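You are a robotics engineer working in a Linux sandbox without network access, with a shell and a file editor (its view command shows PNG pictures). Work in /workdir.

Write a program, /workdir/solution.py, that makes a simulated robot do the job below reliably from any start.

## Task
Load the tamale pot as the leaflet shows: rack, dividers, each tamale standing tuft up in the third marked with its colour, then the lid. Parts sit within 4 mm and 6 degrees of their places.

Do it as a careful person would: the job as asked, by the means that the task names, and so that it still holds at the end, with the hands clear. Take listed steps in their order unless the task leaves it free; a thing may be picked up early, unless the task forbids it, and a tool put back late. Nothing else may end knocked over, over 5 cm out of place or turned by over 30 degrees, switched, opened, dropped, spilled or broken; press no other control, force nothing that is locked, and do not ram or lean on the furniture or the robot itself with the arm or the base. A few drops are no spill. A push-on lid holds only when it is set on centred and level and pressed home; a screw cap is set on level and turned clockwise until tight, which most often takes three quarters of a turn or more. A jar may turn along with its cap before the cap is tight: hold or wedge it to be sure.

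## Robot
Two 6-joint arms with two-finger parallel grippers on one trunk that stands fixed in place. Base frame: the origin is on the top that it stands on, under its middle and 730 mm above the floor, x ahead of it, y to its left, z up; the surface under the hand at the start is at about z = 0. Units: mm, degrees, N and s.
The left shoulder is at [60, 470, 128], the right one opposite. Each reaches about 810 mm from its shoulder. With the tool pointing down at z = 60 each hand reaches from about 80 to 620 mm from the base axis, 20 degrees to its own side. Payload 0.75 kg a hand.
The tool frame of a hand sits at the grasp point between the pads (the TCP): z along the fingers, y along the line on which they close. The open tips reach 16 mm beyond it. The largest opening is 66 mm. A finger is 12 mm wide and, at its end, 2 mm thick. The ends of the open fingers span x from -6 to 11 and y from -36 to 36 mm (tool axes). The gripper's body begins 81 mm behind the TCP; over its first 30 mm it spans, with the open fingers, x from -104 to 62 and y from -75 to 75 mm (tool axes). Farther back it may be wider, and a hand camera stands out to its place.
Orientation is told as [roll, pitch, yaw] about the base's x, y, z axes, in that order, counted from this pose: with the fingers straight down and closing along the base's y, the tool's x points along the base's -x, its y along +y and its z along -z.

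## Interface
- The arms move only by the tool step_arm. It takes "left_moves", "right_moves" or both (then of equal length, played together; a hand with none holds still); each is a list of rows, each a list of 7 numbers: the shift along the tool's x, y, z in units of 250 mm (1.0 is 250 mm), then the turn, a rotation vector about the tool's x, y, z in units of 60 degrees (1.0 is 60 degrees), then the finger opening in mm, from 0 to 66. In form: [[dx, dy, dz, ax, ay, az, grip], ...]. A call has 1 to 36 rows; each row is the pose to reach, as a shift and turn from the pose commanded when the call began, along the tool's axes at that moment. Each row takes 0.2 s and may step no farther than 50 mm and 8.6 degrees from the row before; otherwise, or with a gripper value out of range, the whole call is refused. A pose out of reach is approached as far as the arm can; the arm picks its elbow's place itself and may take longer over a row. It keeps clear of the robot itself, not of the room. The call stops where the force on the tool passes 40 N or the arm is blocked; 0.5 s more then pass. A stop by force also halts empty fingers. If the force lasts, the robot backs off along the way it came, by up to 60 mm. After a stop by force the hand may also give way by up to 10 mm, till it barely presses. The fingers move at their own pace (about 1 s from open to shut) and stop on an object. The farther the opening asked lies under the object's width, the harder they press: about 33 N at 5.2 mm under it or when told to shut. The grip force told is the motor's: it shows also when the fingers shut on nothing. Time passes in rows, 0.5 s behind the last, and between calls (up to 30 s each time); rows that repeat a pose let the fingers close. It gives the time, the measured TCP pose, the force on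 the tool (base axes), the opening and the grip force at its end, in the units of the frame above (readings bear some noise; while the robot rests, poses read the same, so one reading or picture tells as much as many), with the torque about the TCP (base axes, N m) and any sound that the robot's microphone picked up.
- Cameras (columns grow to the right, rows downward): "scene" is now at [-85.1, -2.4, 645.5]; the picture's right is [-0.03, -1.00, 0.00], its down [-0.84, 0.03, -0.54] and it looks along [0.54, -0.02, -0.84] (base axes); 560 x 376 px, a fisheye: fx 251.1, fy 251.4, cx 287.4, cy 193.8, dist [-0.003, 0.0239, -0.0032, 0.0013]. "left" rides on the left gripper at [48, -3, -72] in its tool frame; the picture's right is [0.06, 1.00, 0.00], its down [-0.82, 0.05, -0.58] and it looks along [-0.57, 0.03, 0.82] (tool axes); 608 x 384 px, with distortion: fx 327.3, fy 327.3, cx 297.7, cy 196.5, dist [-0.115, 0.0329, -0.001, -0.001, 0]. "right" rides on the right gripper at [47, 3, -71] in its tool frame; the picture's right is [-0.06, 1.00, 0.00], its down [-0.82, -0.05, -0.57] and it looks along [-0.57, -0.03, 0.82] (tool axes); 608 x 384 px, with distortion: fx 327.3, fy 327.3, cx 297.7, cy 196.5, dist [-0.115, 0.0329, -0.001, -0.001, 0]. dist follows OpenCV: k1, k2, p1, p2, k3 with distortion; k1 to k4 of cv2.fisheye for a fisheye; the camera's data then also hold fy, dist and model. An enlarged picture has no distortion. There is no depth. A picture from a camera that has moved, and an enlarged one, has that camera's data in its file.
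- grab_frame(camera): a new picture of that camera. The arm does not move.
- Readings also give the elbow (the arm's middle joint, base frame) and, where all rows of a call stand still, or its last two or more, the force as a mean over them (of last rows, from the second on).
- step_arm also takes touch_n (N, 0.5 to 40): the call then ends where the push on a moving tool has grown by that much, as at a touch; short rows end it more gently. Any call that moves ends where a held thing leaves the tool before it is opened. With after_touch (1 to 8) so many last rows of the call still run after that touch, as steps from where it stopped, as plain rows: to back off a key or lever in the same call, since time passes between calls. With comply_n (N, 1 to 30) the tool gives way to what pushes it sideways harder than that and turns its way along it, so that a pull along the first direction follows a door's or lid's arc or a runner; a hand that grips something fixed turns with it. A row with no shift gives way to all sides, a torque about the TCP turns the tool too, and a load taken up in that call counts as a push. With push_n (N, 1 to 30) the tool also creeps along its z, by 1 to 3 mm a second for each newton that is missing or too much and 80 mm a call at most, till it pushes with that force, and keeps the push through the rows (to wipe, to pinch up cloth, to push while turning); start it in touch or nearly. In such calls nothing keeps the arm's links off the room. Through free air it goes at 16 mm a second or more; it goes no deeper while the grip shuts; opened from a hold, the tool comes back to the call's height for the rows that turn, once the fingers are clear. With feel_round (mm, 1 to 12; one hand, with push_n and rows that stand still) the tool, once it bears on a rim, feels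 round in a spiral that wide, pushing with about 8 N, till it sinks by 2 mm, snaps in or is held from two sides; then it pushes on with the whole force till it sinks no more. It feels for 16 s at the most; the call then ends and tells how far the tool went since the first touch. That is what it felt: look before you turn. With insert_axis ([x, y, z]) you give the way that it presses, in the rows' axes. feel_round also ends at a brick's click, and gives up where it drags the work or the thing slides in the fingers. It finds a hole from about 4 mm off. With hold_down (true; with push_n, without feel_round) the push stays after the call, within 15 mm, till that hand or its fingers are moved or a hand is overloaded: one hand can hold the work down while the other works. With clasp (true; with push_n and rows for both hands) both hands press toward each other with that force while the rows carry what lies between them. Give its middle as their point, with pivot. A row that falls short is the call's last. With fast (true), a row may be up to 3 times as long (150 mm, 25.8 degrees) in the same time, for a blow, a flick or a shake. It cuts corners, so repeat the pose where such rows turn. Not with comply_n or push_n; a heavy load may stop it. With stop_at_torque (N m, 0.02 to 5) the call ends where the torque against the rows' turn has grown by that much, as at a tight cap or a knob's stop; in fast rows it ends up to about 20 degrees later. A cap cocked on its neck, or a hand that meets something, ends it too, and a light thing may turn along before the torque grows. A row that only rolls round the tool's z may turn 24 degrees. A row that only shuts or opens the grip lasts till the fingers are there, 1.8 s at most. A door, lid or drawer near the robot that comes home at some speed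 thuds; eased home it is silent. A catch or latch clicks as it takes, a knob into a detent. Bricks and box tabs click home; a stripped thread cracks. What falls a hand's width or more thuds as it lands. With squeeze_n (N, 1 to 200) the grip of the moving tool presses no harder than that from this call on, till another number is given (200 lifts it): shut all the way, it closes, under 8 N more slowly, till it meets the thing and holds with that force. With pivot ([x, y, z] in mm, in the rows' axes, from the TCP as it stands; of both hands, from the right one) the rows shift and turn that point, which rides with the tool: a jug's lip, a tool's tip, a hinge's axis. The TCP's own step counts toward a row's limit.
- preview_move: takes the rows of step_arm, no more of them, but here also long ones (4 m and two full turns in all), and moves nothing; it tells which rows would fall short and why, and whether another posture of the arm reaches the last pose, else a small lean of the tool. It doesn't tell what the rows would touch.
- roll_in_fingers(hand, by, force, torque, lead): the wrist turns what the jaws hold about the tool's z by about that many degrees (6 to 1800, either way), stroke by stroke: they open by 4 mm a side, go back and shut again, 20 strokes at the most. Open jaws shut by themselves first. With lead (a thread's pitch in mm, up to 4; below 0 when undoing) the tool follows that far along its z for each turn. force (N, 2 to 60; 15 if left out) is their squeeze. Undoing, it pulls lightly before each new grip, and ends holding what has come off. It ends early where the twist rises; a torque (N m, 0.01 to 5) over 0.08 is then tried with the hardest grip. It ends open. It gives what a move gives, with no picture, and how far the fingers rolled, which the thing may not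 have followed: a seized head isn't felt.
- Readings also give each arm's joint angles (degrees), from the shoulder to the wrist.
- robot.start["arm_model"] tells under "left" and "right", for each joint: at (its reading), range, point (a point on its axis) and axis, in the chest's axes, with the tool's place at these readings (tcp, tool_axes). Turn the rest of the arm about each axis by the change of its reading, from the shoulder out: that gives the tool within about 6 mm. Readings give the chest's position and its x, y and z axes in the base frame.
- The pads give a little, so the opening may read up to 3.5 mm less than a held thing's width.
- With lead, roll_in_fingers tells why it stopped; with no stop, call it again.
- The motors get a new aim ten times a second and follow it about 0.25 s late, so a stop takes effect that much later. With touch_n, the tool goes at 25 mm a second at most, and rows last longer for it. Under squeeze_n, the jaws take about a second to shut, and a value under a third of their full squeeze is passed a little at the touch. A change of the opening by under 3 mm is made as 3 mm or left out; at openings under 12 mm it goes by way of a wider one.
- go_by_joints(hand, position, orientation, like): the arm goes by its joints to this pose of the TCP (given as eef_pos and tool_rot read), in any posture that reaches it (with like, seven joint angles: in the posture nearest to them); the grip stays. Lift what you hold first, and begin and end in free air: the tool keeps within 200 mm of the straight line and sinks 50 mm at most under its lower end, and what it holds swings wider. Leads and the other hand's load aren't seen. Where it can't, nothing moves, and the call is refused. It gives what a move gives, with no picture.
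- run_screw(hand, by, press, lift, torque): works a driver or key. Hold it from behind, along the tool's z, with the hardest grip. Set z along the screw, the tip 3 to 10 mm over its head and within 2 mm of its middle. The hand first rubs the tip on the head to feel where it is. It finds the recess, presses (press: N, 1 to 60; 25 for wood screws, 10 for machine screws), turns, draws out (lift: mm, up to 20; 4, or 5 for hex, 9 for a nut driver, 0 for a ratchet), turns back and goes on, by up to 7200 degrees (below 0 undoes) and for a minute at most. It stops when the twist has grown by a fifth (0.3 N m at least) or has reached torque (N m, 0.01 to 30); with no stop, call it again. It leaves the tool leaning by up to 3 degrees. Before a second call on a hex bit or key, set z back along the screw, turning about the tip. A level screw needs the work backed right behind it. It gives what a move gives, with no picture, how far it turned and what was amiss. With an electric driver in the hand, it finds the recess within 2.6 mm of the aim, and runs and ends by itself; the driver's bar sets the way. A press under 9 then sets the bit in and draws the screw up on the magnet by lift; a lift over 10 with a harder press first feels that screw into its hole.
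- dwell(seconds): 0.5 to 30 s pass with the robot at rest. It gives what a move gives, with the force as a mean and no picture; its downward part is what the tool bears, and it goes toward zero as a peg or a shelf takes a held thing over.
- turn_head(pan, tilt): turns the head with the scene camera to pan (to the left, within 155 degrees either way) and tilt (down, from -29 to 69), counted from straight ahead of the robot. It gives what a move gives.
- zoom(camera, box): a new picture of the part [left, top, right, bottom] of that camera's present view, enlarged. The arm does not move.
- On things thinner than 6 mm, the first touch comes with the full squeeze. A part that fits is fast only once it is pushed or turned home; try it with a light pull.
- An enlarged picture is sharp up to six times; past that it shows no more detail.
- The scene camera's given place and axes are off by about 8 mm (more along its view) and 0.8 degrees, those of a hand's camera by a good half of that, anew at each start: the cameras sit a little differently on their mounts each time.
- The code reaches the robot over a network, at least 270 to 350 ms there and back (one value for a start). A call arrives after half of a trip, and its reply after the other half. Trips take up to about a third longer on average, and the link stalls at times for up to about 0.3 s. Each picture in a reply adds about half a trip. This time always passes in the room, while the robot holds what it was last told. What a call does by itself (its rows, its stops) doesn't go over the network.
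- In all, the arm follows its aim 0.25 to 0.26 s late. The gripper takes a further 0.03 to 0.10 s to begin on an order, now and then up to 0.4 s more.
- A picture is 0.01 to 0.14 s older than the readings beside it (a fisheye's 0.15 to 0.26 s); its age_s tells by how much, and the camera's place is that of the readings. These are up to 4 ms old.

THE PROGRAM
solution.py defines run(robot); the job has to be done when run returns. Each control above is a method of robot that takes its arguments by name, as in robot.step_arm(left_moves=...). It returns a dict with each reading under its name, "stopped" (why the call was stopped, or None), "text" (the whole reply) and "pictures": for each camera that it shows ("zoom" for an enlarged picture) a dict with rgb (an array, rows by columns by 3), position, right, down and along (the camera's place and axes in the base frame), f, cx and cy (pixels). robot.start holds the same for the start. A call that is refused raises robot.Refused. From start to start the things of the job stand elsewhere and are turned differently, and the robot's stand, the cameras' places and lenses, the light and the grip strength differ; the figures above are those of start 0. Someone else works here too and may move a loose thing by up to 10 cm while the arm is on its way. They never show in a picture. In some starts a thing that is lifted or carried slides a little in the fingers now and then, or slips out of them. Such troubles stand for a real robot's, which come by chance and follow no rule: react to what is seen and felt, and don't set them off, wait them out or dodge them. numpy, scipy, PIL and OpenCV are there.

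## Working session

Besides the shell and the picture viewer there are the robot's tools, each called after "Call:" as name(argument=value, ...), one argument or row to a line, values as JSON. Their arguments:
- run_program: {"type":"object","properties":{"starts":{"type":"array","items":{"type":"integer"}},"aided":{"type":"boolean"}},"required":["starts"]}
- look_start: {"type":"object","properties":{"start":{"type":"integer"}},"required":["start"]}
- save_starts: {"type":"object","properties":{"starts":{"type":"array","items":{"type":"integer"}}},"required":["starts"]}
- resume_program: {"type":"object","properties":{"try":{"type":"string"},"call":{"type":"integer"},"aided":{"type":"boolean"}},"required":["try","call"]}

Start 0 reads:
clock: 0.0
left_eef_pos: [397.2, 469.2, 293.2]
left_tool_rot: [0.1, 0.8, -0.1]
left_wrist_force: [0.6, -0.1, 0.2]
left_wrist_torque: [-0.01, 0.01, -0.02]
left_grip_width: 66.0
left_grasp_force: 0.0
left_joint angles: [0.2, -2.5, 0.0, 80.5, -0.1, 102.9, 0.0]
left_elbow: [107.1, 470.0, 430.0]
right_eef_pos: [359.1, -479.9, 298.7]
right_tool_rot: [-0.1, 0.8, -0.1]
right_wrist_force: [0.3, 0.0, 0.2]
right_wrist_torque: [0.03, 0.0, -0.01]
right_grip_width: 66.0
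right_grasp_force: 0.0
right_joint angles: [-1.9, -9.5, 0.0, 87.0, -0.1, 103.3, -1.8]
right_elbow: [69.2, -469.9, 433.8]
chest position: [0.1, -0.1, 128.2]
chest axes: [[1.0, -0.0002, 0.0], [0.0002, 1.0, 0.0], [0.0, 0.0, 1.0]]
head pan, tilt: [-1.8, 57.6]
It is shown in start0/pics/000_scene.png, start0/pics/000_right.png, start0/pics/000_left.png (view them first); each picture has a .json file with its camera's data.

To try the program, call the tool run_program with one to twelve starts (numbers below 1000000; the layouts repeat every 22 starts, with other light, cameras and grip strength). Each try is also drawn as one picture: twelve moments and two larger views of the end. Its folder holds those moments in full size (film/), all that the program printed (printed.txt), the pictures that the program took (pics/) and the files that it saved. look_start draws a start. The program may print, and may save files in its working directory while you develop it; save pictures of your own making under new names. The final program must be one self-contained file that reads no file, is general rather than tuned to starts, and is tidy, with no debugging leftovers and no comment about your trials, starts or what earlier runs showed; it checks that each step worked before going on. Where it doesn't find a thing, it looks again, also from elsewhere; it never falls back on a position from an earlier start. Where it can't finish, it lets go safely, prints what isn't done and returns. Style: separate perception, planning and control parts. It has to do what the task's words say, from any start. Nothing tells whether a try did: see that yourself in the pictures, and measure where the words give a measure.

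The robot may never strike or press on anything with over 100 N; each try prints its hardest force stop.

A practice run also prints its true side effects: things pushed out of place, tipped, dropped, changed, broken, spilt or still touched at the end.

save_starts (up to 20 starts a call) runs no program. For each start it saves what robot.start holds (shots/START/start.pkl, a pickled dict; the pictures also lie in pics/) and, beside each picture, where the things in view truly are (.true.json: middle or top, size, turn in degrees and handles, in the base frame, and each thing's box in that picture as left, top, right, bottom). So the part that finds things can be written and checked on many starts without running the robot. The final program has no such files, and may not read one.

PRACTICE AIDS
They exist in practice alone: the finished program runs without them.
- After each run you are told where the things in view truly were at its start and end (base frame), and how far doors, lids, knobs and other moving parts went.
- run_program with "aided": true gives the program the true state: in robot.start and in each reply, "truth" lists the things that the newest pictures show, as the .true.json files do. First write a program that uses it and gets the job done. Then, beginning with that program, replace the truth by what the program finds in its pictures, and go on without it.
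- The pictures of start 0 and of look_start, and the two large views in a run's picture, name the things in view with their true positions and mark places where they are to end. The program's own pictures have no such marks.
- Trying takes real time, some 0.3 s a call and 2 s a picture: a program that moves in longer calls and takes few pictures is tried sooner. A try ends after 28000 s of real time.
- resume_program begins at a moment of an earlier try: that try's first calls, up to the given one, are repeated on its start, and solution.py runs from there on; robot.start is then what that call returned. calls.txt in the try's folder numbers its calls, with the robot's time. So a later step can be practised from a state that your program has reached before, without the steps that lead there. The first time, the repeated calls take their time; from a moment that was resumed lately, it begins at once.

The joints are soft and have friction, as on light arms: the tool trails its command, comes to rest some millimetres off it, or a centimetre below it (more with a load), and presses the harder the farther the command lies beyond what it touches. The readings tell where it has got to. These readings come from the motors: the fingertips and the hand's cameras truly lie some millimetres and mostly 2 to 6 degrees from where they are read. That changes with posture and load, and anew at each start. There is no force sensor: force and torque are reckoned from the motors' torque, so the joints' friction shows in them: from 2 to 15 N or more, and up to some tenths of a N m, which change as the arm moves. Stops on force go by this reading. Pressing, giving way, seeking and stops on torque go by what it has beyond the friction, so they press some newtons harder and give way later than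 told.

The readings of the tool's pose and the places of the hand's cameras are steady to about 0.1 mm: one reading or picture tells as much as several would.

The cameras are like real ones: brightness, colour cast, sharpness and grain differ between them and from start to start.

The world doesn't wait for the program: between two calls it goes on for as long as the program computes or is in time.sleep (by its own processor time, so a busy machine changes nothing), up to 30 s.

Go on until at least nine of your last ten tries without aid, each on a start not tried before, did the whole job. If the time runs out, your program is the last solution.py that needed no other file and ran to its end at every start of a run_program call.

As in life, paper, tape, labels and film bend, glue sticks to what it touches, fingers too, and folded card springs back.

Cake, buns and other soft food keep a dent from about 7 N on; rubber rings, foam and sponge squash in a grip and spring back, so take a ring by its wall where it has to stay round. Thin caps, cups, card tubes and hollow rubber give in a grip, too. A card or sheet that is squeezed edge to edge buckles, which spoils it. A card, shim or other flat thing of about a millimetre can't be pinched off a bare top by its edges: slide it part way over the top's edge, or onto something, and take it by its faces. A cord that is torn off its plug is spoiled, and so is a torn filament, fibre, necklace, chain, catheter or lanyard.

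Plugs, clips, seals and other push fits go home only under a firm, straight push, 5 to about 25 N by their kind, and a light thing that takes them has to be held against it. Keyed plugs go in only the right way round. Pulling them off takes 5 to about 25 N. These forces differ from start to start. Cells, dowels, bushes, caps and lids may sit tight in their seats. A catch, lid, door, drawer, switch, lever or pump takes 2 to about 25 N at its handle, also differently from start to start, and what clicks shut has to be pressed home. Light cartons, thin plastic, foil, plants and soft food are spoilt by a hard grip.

```bash
cd /workdir; ls -laR . | head -50; cat start0/pics/*.json; nproc; free -g; python3 -c "import cv2, numpy, scipy; print(cv2.__version__, numpy.__version__, scipy.__version__)"
```

```text
.:
total 16
drwxr-xr-x  4 agent agent 4096 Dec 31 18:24 .
drwxr-xr-x 22 root  root  4096 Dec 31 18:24 ..
drwxr-xr-x  2 agent agent 4096 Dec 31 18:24 pics
drwxr-xr-x  3 agent agent 4096 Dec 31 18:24 start0

./pics:
total 8
drwxr-xr-x 2 agent agent 4096 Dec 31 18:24 .
drwxr-xr-x 4 agent agent 4096 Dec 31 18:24 ..

./start0:
total 12
drwxr-xr-x 3 agent agent 4096 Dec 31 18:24 .
drwxr-xr-x 4 agent agent 4096 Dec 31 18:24 ..
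drwxr-xr-x 2 agent agent 4096 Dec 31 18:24 pics

./start0/pics:
total 968
drwxr-xr-x 2 agent agent   4096 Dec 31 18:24 .
drwxr-xr-x 3 agent agent   4096 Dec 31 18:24 ..
-rw-r--r-- 1 agent agent    272 Jan  1  1970 000_left.json
-rw-r--r-- 1 agent agent 249443 Jan  1  1970 000_left.png
-rw-r--r-- 1 agent agent    274 Jan  1  1970 000_right.json
-rw-r--r-- 1 agent agent 351570 Jan  1  1970 000_right.png
-rw-r--r-- 1 agent agent    270 Jan  1  1970 000_scene.json
-rw-r--r-- 1 agent agent 368079 Jan  1  1970 000_scene.png
{"position": [350.4, 465.2, 365.8], "right": [-0.0586, 0.9983, 0.0026], "down": [0.8239, 0.0469, 0.5649], "along": [0.5637, 0.0352, -0.8252], "f": 327.3, "cx": 297.7, "cy": 196.5, "fy": 327.3, "dist": [-0.115, 0.0329, -0.001, -0.001, 0], "model": "radial", "age_s": 0.041}{"position": [314.0, -476.2, 368.6], "right": [0.0611, 0.9982, -0.0016], "down": [0.824, -0.0496, 0.5644], "along": [0.5632, -0.0357, -0.8256], "f": 327.3, "cx": 297.7, "cy": 196.5, "fy": 327.3, "dist": [-0.115, 0.0329, -0.001, -0.001, 0], "model": "radial", "age_s": 0.036}{"position": [-85.1, -2.4, 645.5], "right": [-0.0319, -0.9995, 0.0], "down": [-0.8442, 0.0269, -0.5353], "along": [0.535, -0.0171, -0.8447], "f": 251.1, "cx": 287.4, "cy": 193.8, "fy": 251.4, "dist": [-0.003, 0.0239, -0.0032, 0.0013], "model": "fisheye", "age_s": 0.222}2
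               total        used        free      shared  buff/cache   available
Mem:               3           0           3           0           0           3
Swap:              0           0           0
4.12.0 2.3.5 1.16.1
```

View /workdir/start0/pics/000_scene.png

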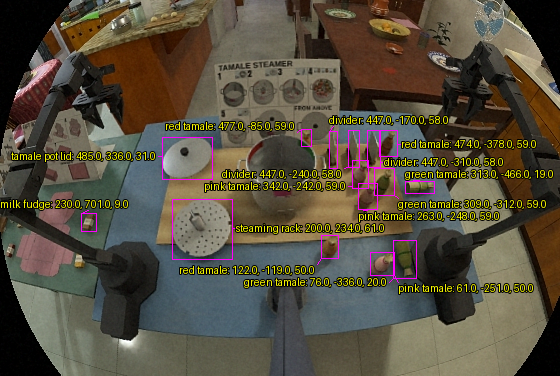

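View /workdir/start0/pics/000_right.png

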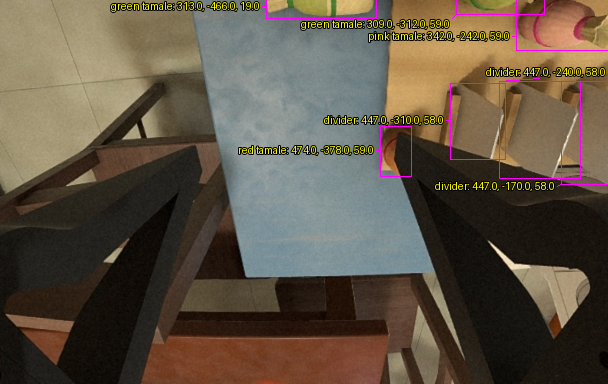

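View /workdir/start0/pics/000_left.png

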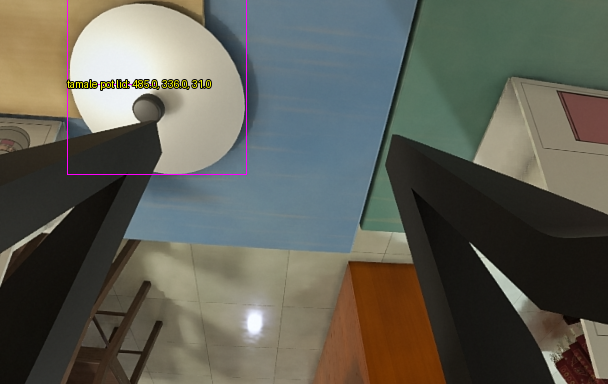

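Call:
save_starts(
  starts=[0,1,2,3,4,5,6,7,8,9,10,11,12,13,14,15,16,17,18,19],
)

```text
shots/0: start.pkl, pics/000_scene.true.json, pics/000_right.true.json, pics/000_left.true.json
shots/1: start.pkl, pics/000_scene.true.json, pics/000_right.true.json, pics/000_left.true.json
shots/2: start.pkl, pics/000_scene.true.json, pics/000_right.true.json, pics/000_left.true.json
shots/3: start.pkl, pics/000_scene.true.json, pics/000_right.true.json, pics/000_left.true.json
shots/4: start.pkl, pics/000_scene.true.json, pics/000_right.true.json, pics/000_left.true.json
shots/5: start.pkl, pics/000_scene.true.json, pics/000_right.true.json, pics/000_left.true.json
shots/6: start.pkl, pics/000_scene.true.json, pics/000_right.true.json, pics/000_left.true.json
shots/7: start.pkl, pics/000_scene.true.json, pics/000_right.true.json, pics/000_left.true.json
shots/8: start.pkl, pics/000_scene.true.json, pics/000_right.true.json, pics/000_left.true.json
shots/9: start.pkl, pics/000_scene.true.json, pics/000_right.true.json, pics/000_left.true.json
shots/10: start.pkl, pics/000_scene.true.json, pics/000_right.true.json, pics/000_left.true.json
shots/11: start.pkl, pics/000_scene.true.json, pics/000_right.true.json, pics/000_left.true.json
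shots/12: start.pkl, pics/000_scene.true.json, pics/000_right.true.json, pics/000_left.true.json
shots/13: start.pkl, pics/000_scene.true.json, pics/000_right.true.json, pics/000_left.true.json
shots/14: start.pkl, pics/000_scene.true.json, pics/000_right.true.json, pics/000_left.true.json
shots/15: start.pkl, pics/000_scene.true.json, pics/000_right.true.json, pics/000_left.true.json
shots/16: start.pkl, pics/000_scene.true.json, pics/000_right.true.json, pics/000_left.true.json
shots/17: start.pkl, pics/000_scene.true.json, pics/000_right.true.json, pics/000_left.true.json
shots/18: start.pkl, pics/000_scene.true.json, pics/000_right.true.json, pics/000_left.true.json
shots/19: start.pkl, pics/000_scene.true.json, pics/000_right.true.json, pics/000_left.true.json
```

Call:
look_start(
  start=1,
)

```text
clock: 0.0
left_eef_pos: [396.9, 469.7, 264.0]
left_tool_rot: [0.1, 0.7, -0.2]
left_wrist_force: [0.0, -0.1, -0.5]
left_wrist_torque: [0.02, -0.01, 0.01]
left_grip_width: 66.0
left_grasp_force: 0.0
left_joint angles: [0.1, -3.5, 0.0, 87.3, -0.1, 97.0, -0.1]
left_elbow: [100.9, 470.0, 431.0]
right_eef_pos: [313.7, -407.5, 269.3]
right_tool_rot: [0.0, 0.6, 0.1]
right_wrist_force: [0.2, 0.0, -1.0]
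right_wrist_torque: [0.04, 0.05, -0.05]
right_grip_width: 66.0
right_grasp_force: 0.1
right_joint angles: [13.7, -17.6, 0.0, 100.5, 0.2, 97.8, 13.6]
right_elbow: [26.9, -478.1, 432.0]
chest position: [0.0, -0.1, 127.9]
chest axes: [[1.0, -0.0002, 0.0], [0.0002, 1.0, 0.0], [0.0, 0.0, 1.0]]
head pan, tilt: [4.5, 48.4]
pictures: runs/002_start1/pics/000_scene.png, runs/002_start1/pics/000_right.png, runs/002_start1/pics/000_left.png
```

```bash
cd /workdir; ls . shots/0 shots/0/pics runs runs/*; cat shots/0/pics/000_scene.true.json; echo; python3 -c "
import pickle
s=pickle.load(open('shots/0/start.pkl','rb'))
for k,v in s.items():
    if k=='pictures':
        for c,p in v.items(): print(c,{a:(b if a!='rgb' else b.shape) for a,b in p.items()})
    else: print(k,':',v)
"
```

```text
.:
pics
runs
shots
start0

runs:
002_start1

runs/002_start1:
pics

shots/0:
pics
start.pkl

shots/0/pics:
000_left.json
000_left.png
000_left.true.json
000_right.json
000_right.png
000_right.true.json
000_scene.json
000_scene.png
000_scene.true.json
{"time_s": 0.0, "things": [{"name": "steaming rack", "centre": [200.0, 234.0, 61.0], "size": [176.0, 176.0, 108.0], "yaw": -173.0, "tilt": 5, "foot_top_z": [-4.0, 125.0], "box": [172, 199, 232, 259]}, {"name": "divider", "centre": [447.0, -170.0, 58.0], "size": [83.0, 2.0, 98.0], "yaw": 0.0, "tilt": 2, "foot_top_z": [9.0, 107.0], "box": [329, 131, 337, 168]}, {"name": "divider", "centre": [447.0, -240.0, 58.0], "size": [83.0, 2.0, 98.0], "yaw": 0.0, "tilt": 2, "foot_top_z": [9.0, 107.0], "box": [348, 130, 359, 167]}, {"name": "divider", "centre": [447.0, -310.0, 58.0], "size": [83.0, 2.0, 98.0], "yaw": 0.0, "tilt": 2, "foot_top_z": [9.0, 107.0], "box": [367, 130, 380, 167]}, {"name": "green tamale", "centre": [313.0, -466.0, 19.0], "size": [39.0,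 39.0, 100.0], "yaw": -179.0, "tilt": 90, "foot_top_z": [-5.0, 43.0], "box": [405, 181, 434, 193]}, {"name": "green tamale", "centre": [76.0, -336.0, 20.0], "size": [39.0, 39.0, 100.0], "yaw": 90.0, "tilt": 90, "foot_top_z": [-4.0, 43.0], "box": [393, 240, 416, 278]}, {"name": "green tamale", "centre": [309.0, -312.0, 59.0], "size": [39.0, 39.0, 100.0], "yaw": -20.0, "tilt": 0, "foot_top_z": [9.0, 109.0], "box": [374, 168, 394, 195]}, {"name": "red tamale", "centre": [122.0, -119.0, 50.0], "size": [39.0, 39.0, 100.0], "yaw": -177.0, "tilt": 0, "foot_top_z": [0.0, 100.0], "box": [321, 235, 338, 258]}, {"name": "red tamale", "centre": [477.0, -85.0, 59.0], "size": [39.0, 39.0, 100.0], "yaw": 92.0, "tilt": 0, "foot_top_z": [9.0, 109.0], "box": [301, 129, 311, 146]}, {"name": "red tamale", "centre": [474.0, -378.0, 59.0], "size": [39.0, 39.0, 100.0], "yaw": 99.0, "tilt": 0, "foot_top_z": [9.0, 109.0], "box": [379, 130, 397, 156]}, {"name": "pink tamale", "centre": [61.0, -251.0, 50.0], "size": [39.0, 39.0, 100.0], "yaw": 36.0, "tilt": 0, "foot_top_z": [0.0, 100.0], "box": [370, 252, 394, 275]}, {"name": "pink tamale", "centre": [263.0, -248.0, 59.0], "size": [39.0, 39.0, 100.0], "yaw": -169.0, "tilt": 0, "foot_top_z": [9.0, 109.0], "box": [358, 183, 377, 209]}, {"name": "pink tamale", "centre": [342.0, -242.0, 59.0], "size": [39.0, 39.0, 100.0], "yaw": -74.0, "tilt": 0, "foot_top_z": [9.0, 109.0], "box": [352, 160, 368, 188]}, {"name": "tamale pot lid", "centre": [485.0, 336.0, 31.0], "size": [190.0, 190.0, 43.0], "yaw": 13.0, "tilt": 0, "foot_top_z": [9.0, 52.0], "box": [162, 137, 212, 179]}, {"name": "milk fudge", "centre": [230.0, 701.0, 9.0], "size": [58.0, 34.0, 17.0], "yaw": 176.0, "tilt": 0, "foot_top_z": [0.0, 17.0], "box": [81, 213, 96, 231]}]}
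stopped : None
text : clock: 0.0
left_eef_pos: [397.2, 469.2, 293.2]
left_tool_rot: [0.1, 0.8, -0.1]
left_wrist_force: [0.6, -0.1, 0.2]
left_wrist_torque: [-0.01, 0.01, -0.02]
left_grip_width: 66.0
left_grasp_force: 0.0
left_joint angles: [0.2, -2.5, 0.0, 80.5, -0.1, 102.9, 0.0]
left_elbow: [107.1, 470.0, 430.0]
right_eef_pos: [359.1, -479.9, 298.7]
right_tool_rot: [-0.1, 0.8, -0.1]
right_wrist_force: [0.3, 0.0, 0.2]
right_wrist_torque: [0.03, 0.0, -0.01]
right_grip_width: 66.0
right_grasp_force: 0.0
right_joint angles: [-1.9, -9.5, 0.0, 87.0, -0.1, 103.3, -1.8]
right_elbow: [69.2, -469.9, 433.8]
chest position: [0.1, -0.1, 128.2]
chest axes: [[1.0, -0.0002, 0.0], [0.0002, 1.0, 0.0], [0.0, 0.0, 1.0]]
head pan, tilt: [-1.8, 57.6]
clock : 0.0
left_eef_pos : [397.2, 469.2, 293.2]
left_tool_rot : [0.1, 0.8, -0.1]
left_wrist_force : [0.6, -0.1, 0.2]
left_wrist_torque : [-0.01, 0.01, -0.02]
left_grip_width : 66.0
left_grasp_force : 0.0
left_joint angles : [0.2, -2.5, 0.0, 80.5, -0.1, 102.9, 0.0]
left_elbow : [107.1, 470.0, 430.0]
right_eef_pos : [359.1, -479.9, 298.7]
right_tool_rot : [-0.1, 0.8, -0.1]
right_wrist_force : [0.3, 0.0, 0.2]
right_wrist_torque : [0.03, 0.0, -0.01]
right_grip_width : 66.0
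right_grasp_force : 0.0
right_joint angles : [-1.9, -9.5, 0.0, 87.0, -0.1, 103.3, -1.8]
right_elbow : [69.2, -469.9, 433.8]
chest position : [0.1, -0.1, 128.2]
chest axes : [[1.0, -0.0002, 0.0], [0.0002, 1.0, 0.0], [0.0, 0.0, 1.0]]
head pan, tilt : [-1.8, 57.6]
scene {'position': array([-85.1,  -2.4, 645.5]), 'right': array([-0.0319, -0.9995,  0.    ]), 'down': array([-0.8442,  0.0269, -0.5353]), 'along': array([ 0.535 , -0.0171, -0.8447]), 'f': 251.1, 'cx': 287.4, 'cy': 193.8, 'fy': 251.4, 'dist': array([-0.003 ,  0.0239, -0.0032,  0.0013]), 'model': 'fisheye', 'age_s': 0.222, 'rgb': (376, 560, 3)}
right {'position': array([ 314. , -476.2,  368.6]), 'right': array([ 0.0611,  0.9982, -0.0016]), 'down': array([ 0.824 , -0.0496,  0.5644]), 'along': array([ 0.5632, -0.0357, -0.8256]), 'f': 327.3, 'cx': 297.7, 'cy': 196.5, 'fy': 327.3, 'dist': array([-0.115 ,  0.0329, -0.001 , -0.001 ,  0.    ]), 'model': 'radial', 'age_s': 0.036, 'rgb': (384, 608, 3)}
left {'position': array([350.4, 465.2, 365.8]), 'right': array([-0.0586,  0.9983,  0.0026]), 'down': array([0.8239, 0.0469, 0.5649]), 'along': array([ 0.5637,  0.0352, -0.8252]), 'f': 327.3, 'cx': 297.7, 'cy': 196.5, 'fy': 327.3, 'dist': array([-0.115 ,  0.0329, -0.001 , -0.001 ,  0.    ]), 'model': 'radial', 'age_s': 0.041, 'rgb': (384, 608, 3)}
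arm_model : {'left': {'at': [0.17, -2.49, 0.0, 80.45, -0.08, 102.86, 0.0], 'range': [[-175.0, 175.0], [-104.0, 70.0], [0.0, 0.0], [2.0, 178.0], [-175.0, 175.0], [-105.0, 126.0], [-175.0, 175.0]], 'point': [[60.0, 470.0, -48.0], [60.0, 470.0, 0.0], [60.0, 470.0, 0.0], [106.5, 469.9, 302.3], [302.1, 469.3, 344.1], [399.9, 469.0, 364.9], [398.4, 469.1, 260.2]], 'axis': [[0.0, 0.0, -1.0], [0.003, 1.0, 0.0], [0.0, 0.0, 0.0], [0.003, 1.0, 0.0], [-0.978, 0.0029, -0.2086], [0.0027, 1.0, 0.0013], [0.0143, -0.0014, 0.9999]], 'slides': [False, False, False, False, False, False, False], 'tcp': [397.1, 469.3, 165.2], 'tool_axes': [[-0.9999, 0.0018, 0.0135], [0.0018, 1.0, 0.0013], [-0.0135, 0.0014, -0.9999]]}, 'right': {'at': [-1.85, -9.48, 0.0, 87.04, -0.09, 103.28, -1.81], 'range': [[-175.0, 175.0], [-104.0, 70.0], [0.0, 0.0], [2.0, 178.0], [-175.0, 175.0], [-105.0, 126.0], [-175.0, 175.0]], 'point': [[60.0, -470.0, -48.0], [60.0, -470.0, 0.0], [60.0, -470.0, 0.0], [69.3, -470.3, 305.7], [264.5, -476.6, 348.8], [362.1, -479.8, 370.4], [360.6, -479.9, 265.6]], 'axis': [[0.0, 0.0, 1.0], [0.0323, 0.9995, 0.0], [0.0, 0.0, 0.0], [0.0323, 0.9995, 0.0], [0.976, -0.0315, 0.2153], [0.0326, 0.9995, -0.0015], [-0.0148, -0.001, -0.9999]], 'slides': [False, False, False, False, False, False, False], 'tcp': [359.3, -480.0, 170.6], 'tool_axes': [[-0.9999, 0.0019, 0.014], [0.0019, 1.0, -0.001], [-0.014, -0.001, -0.9999]]}}
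```

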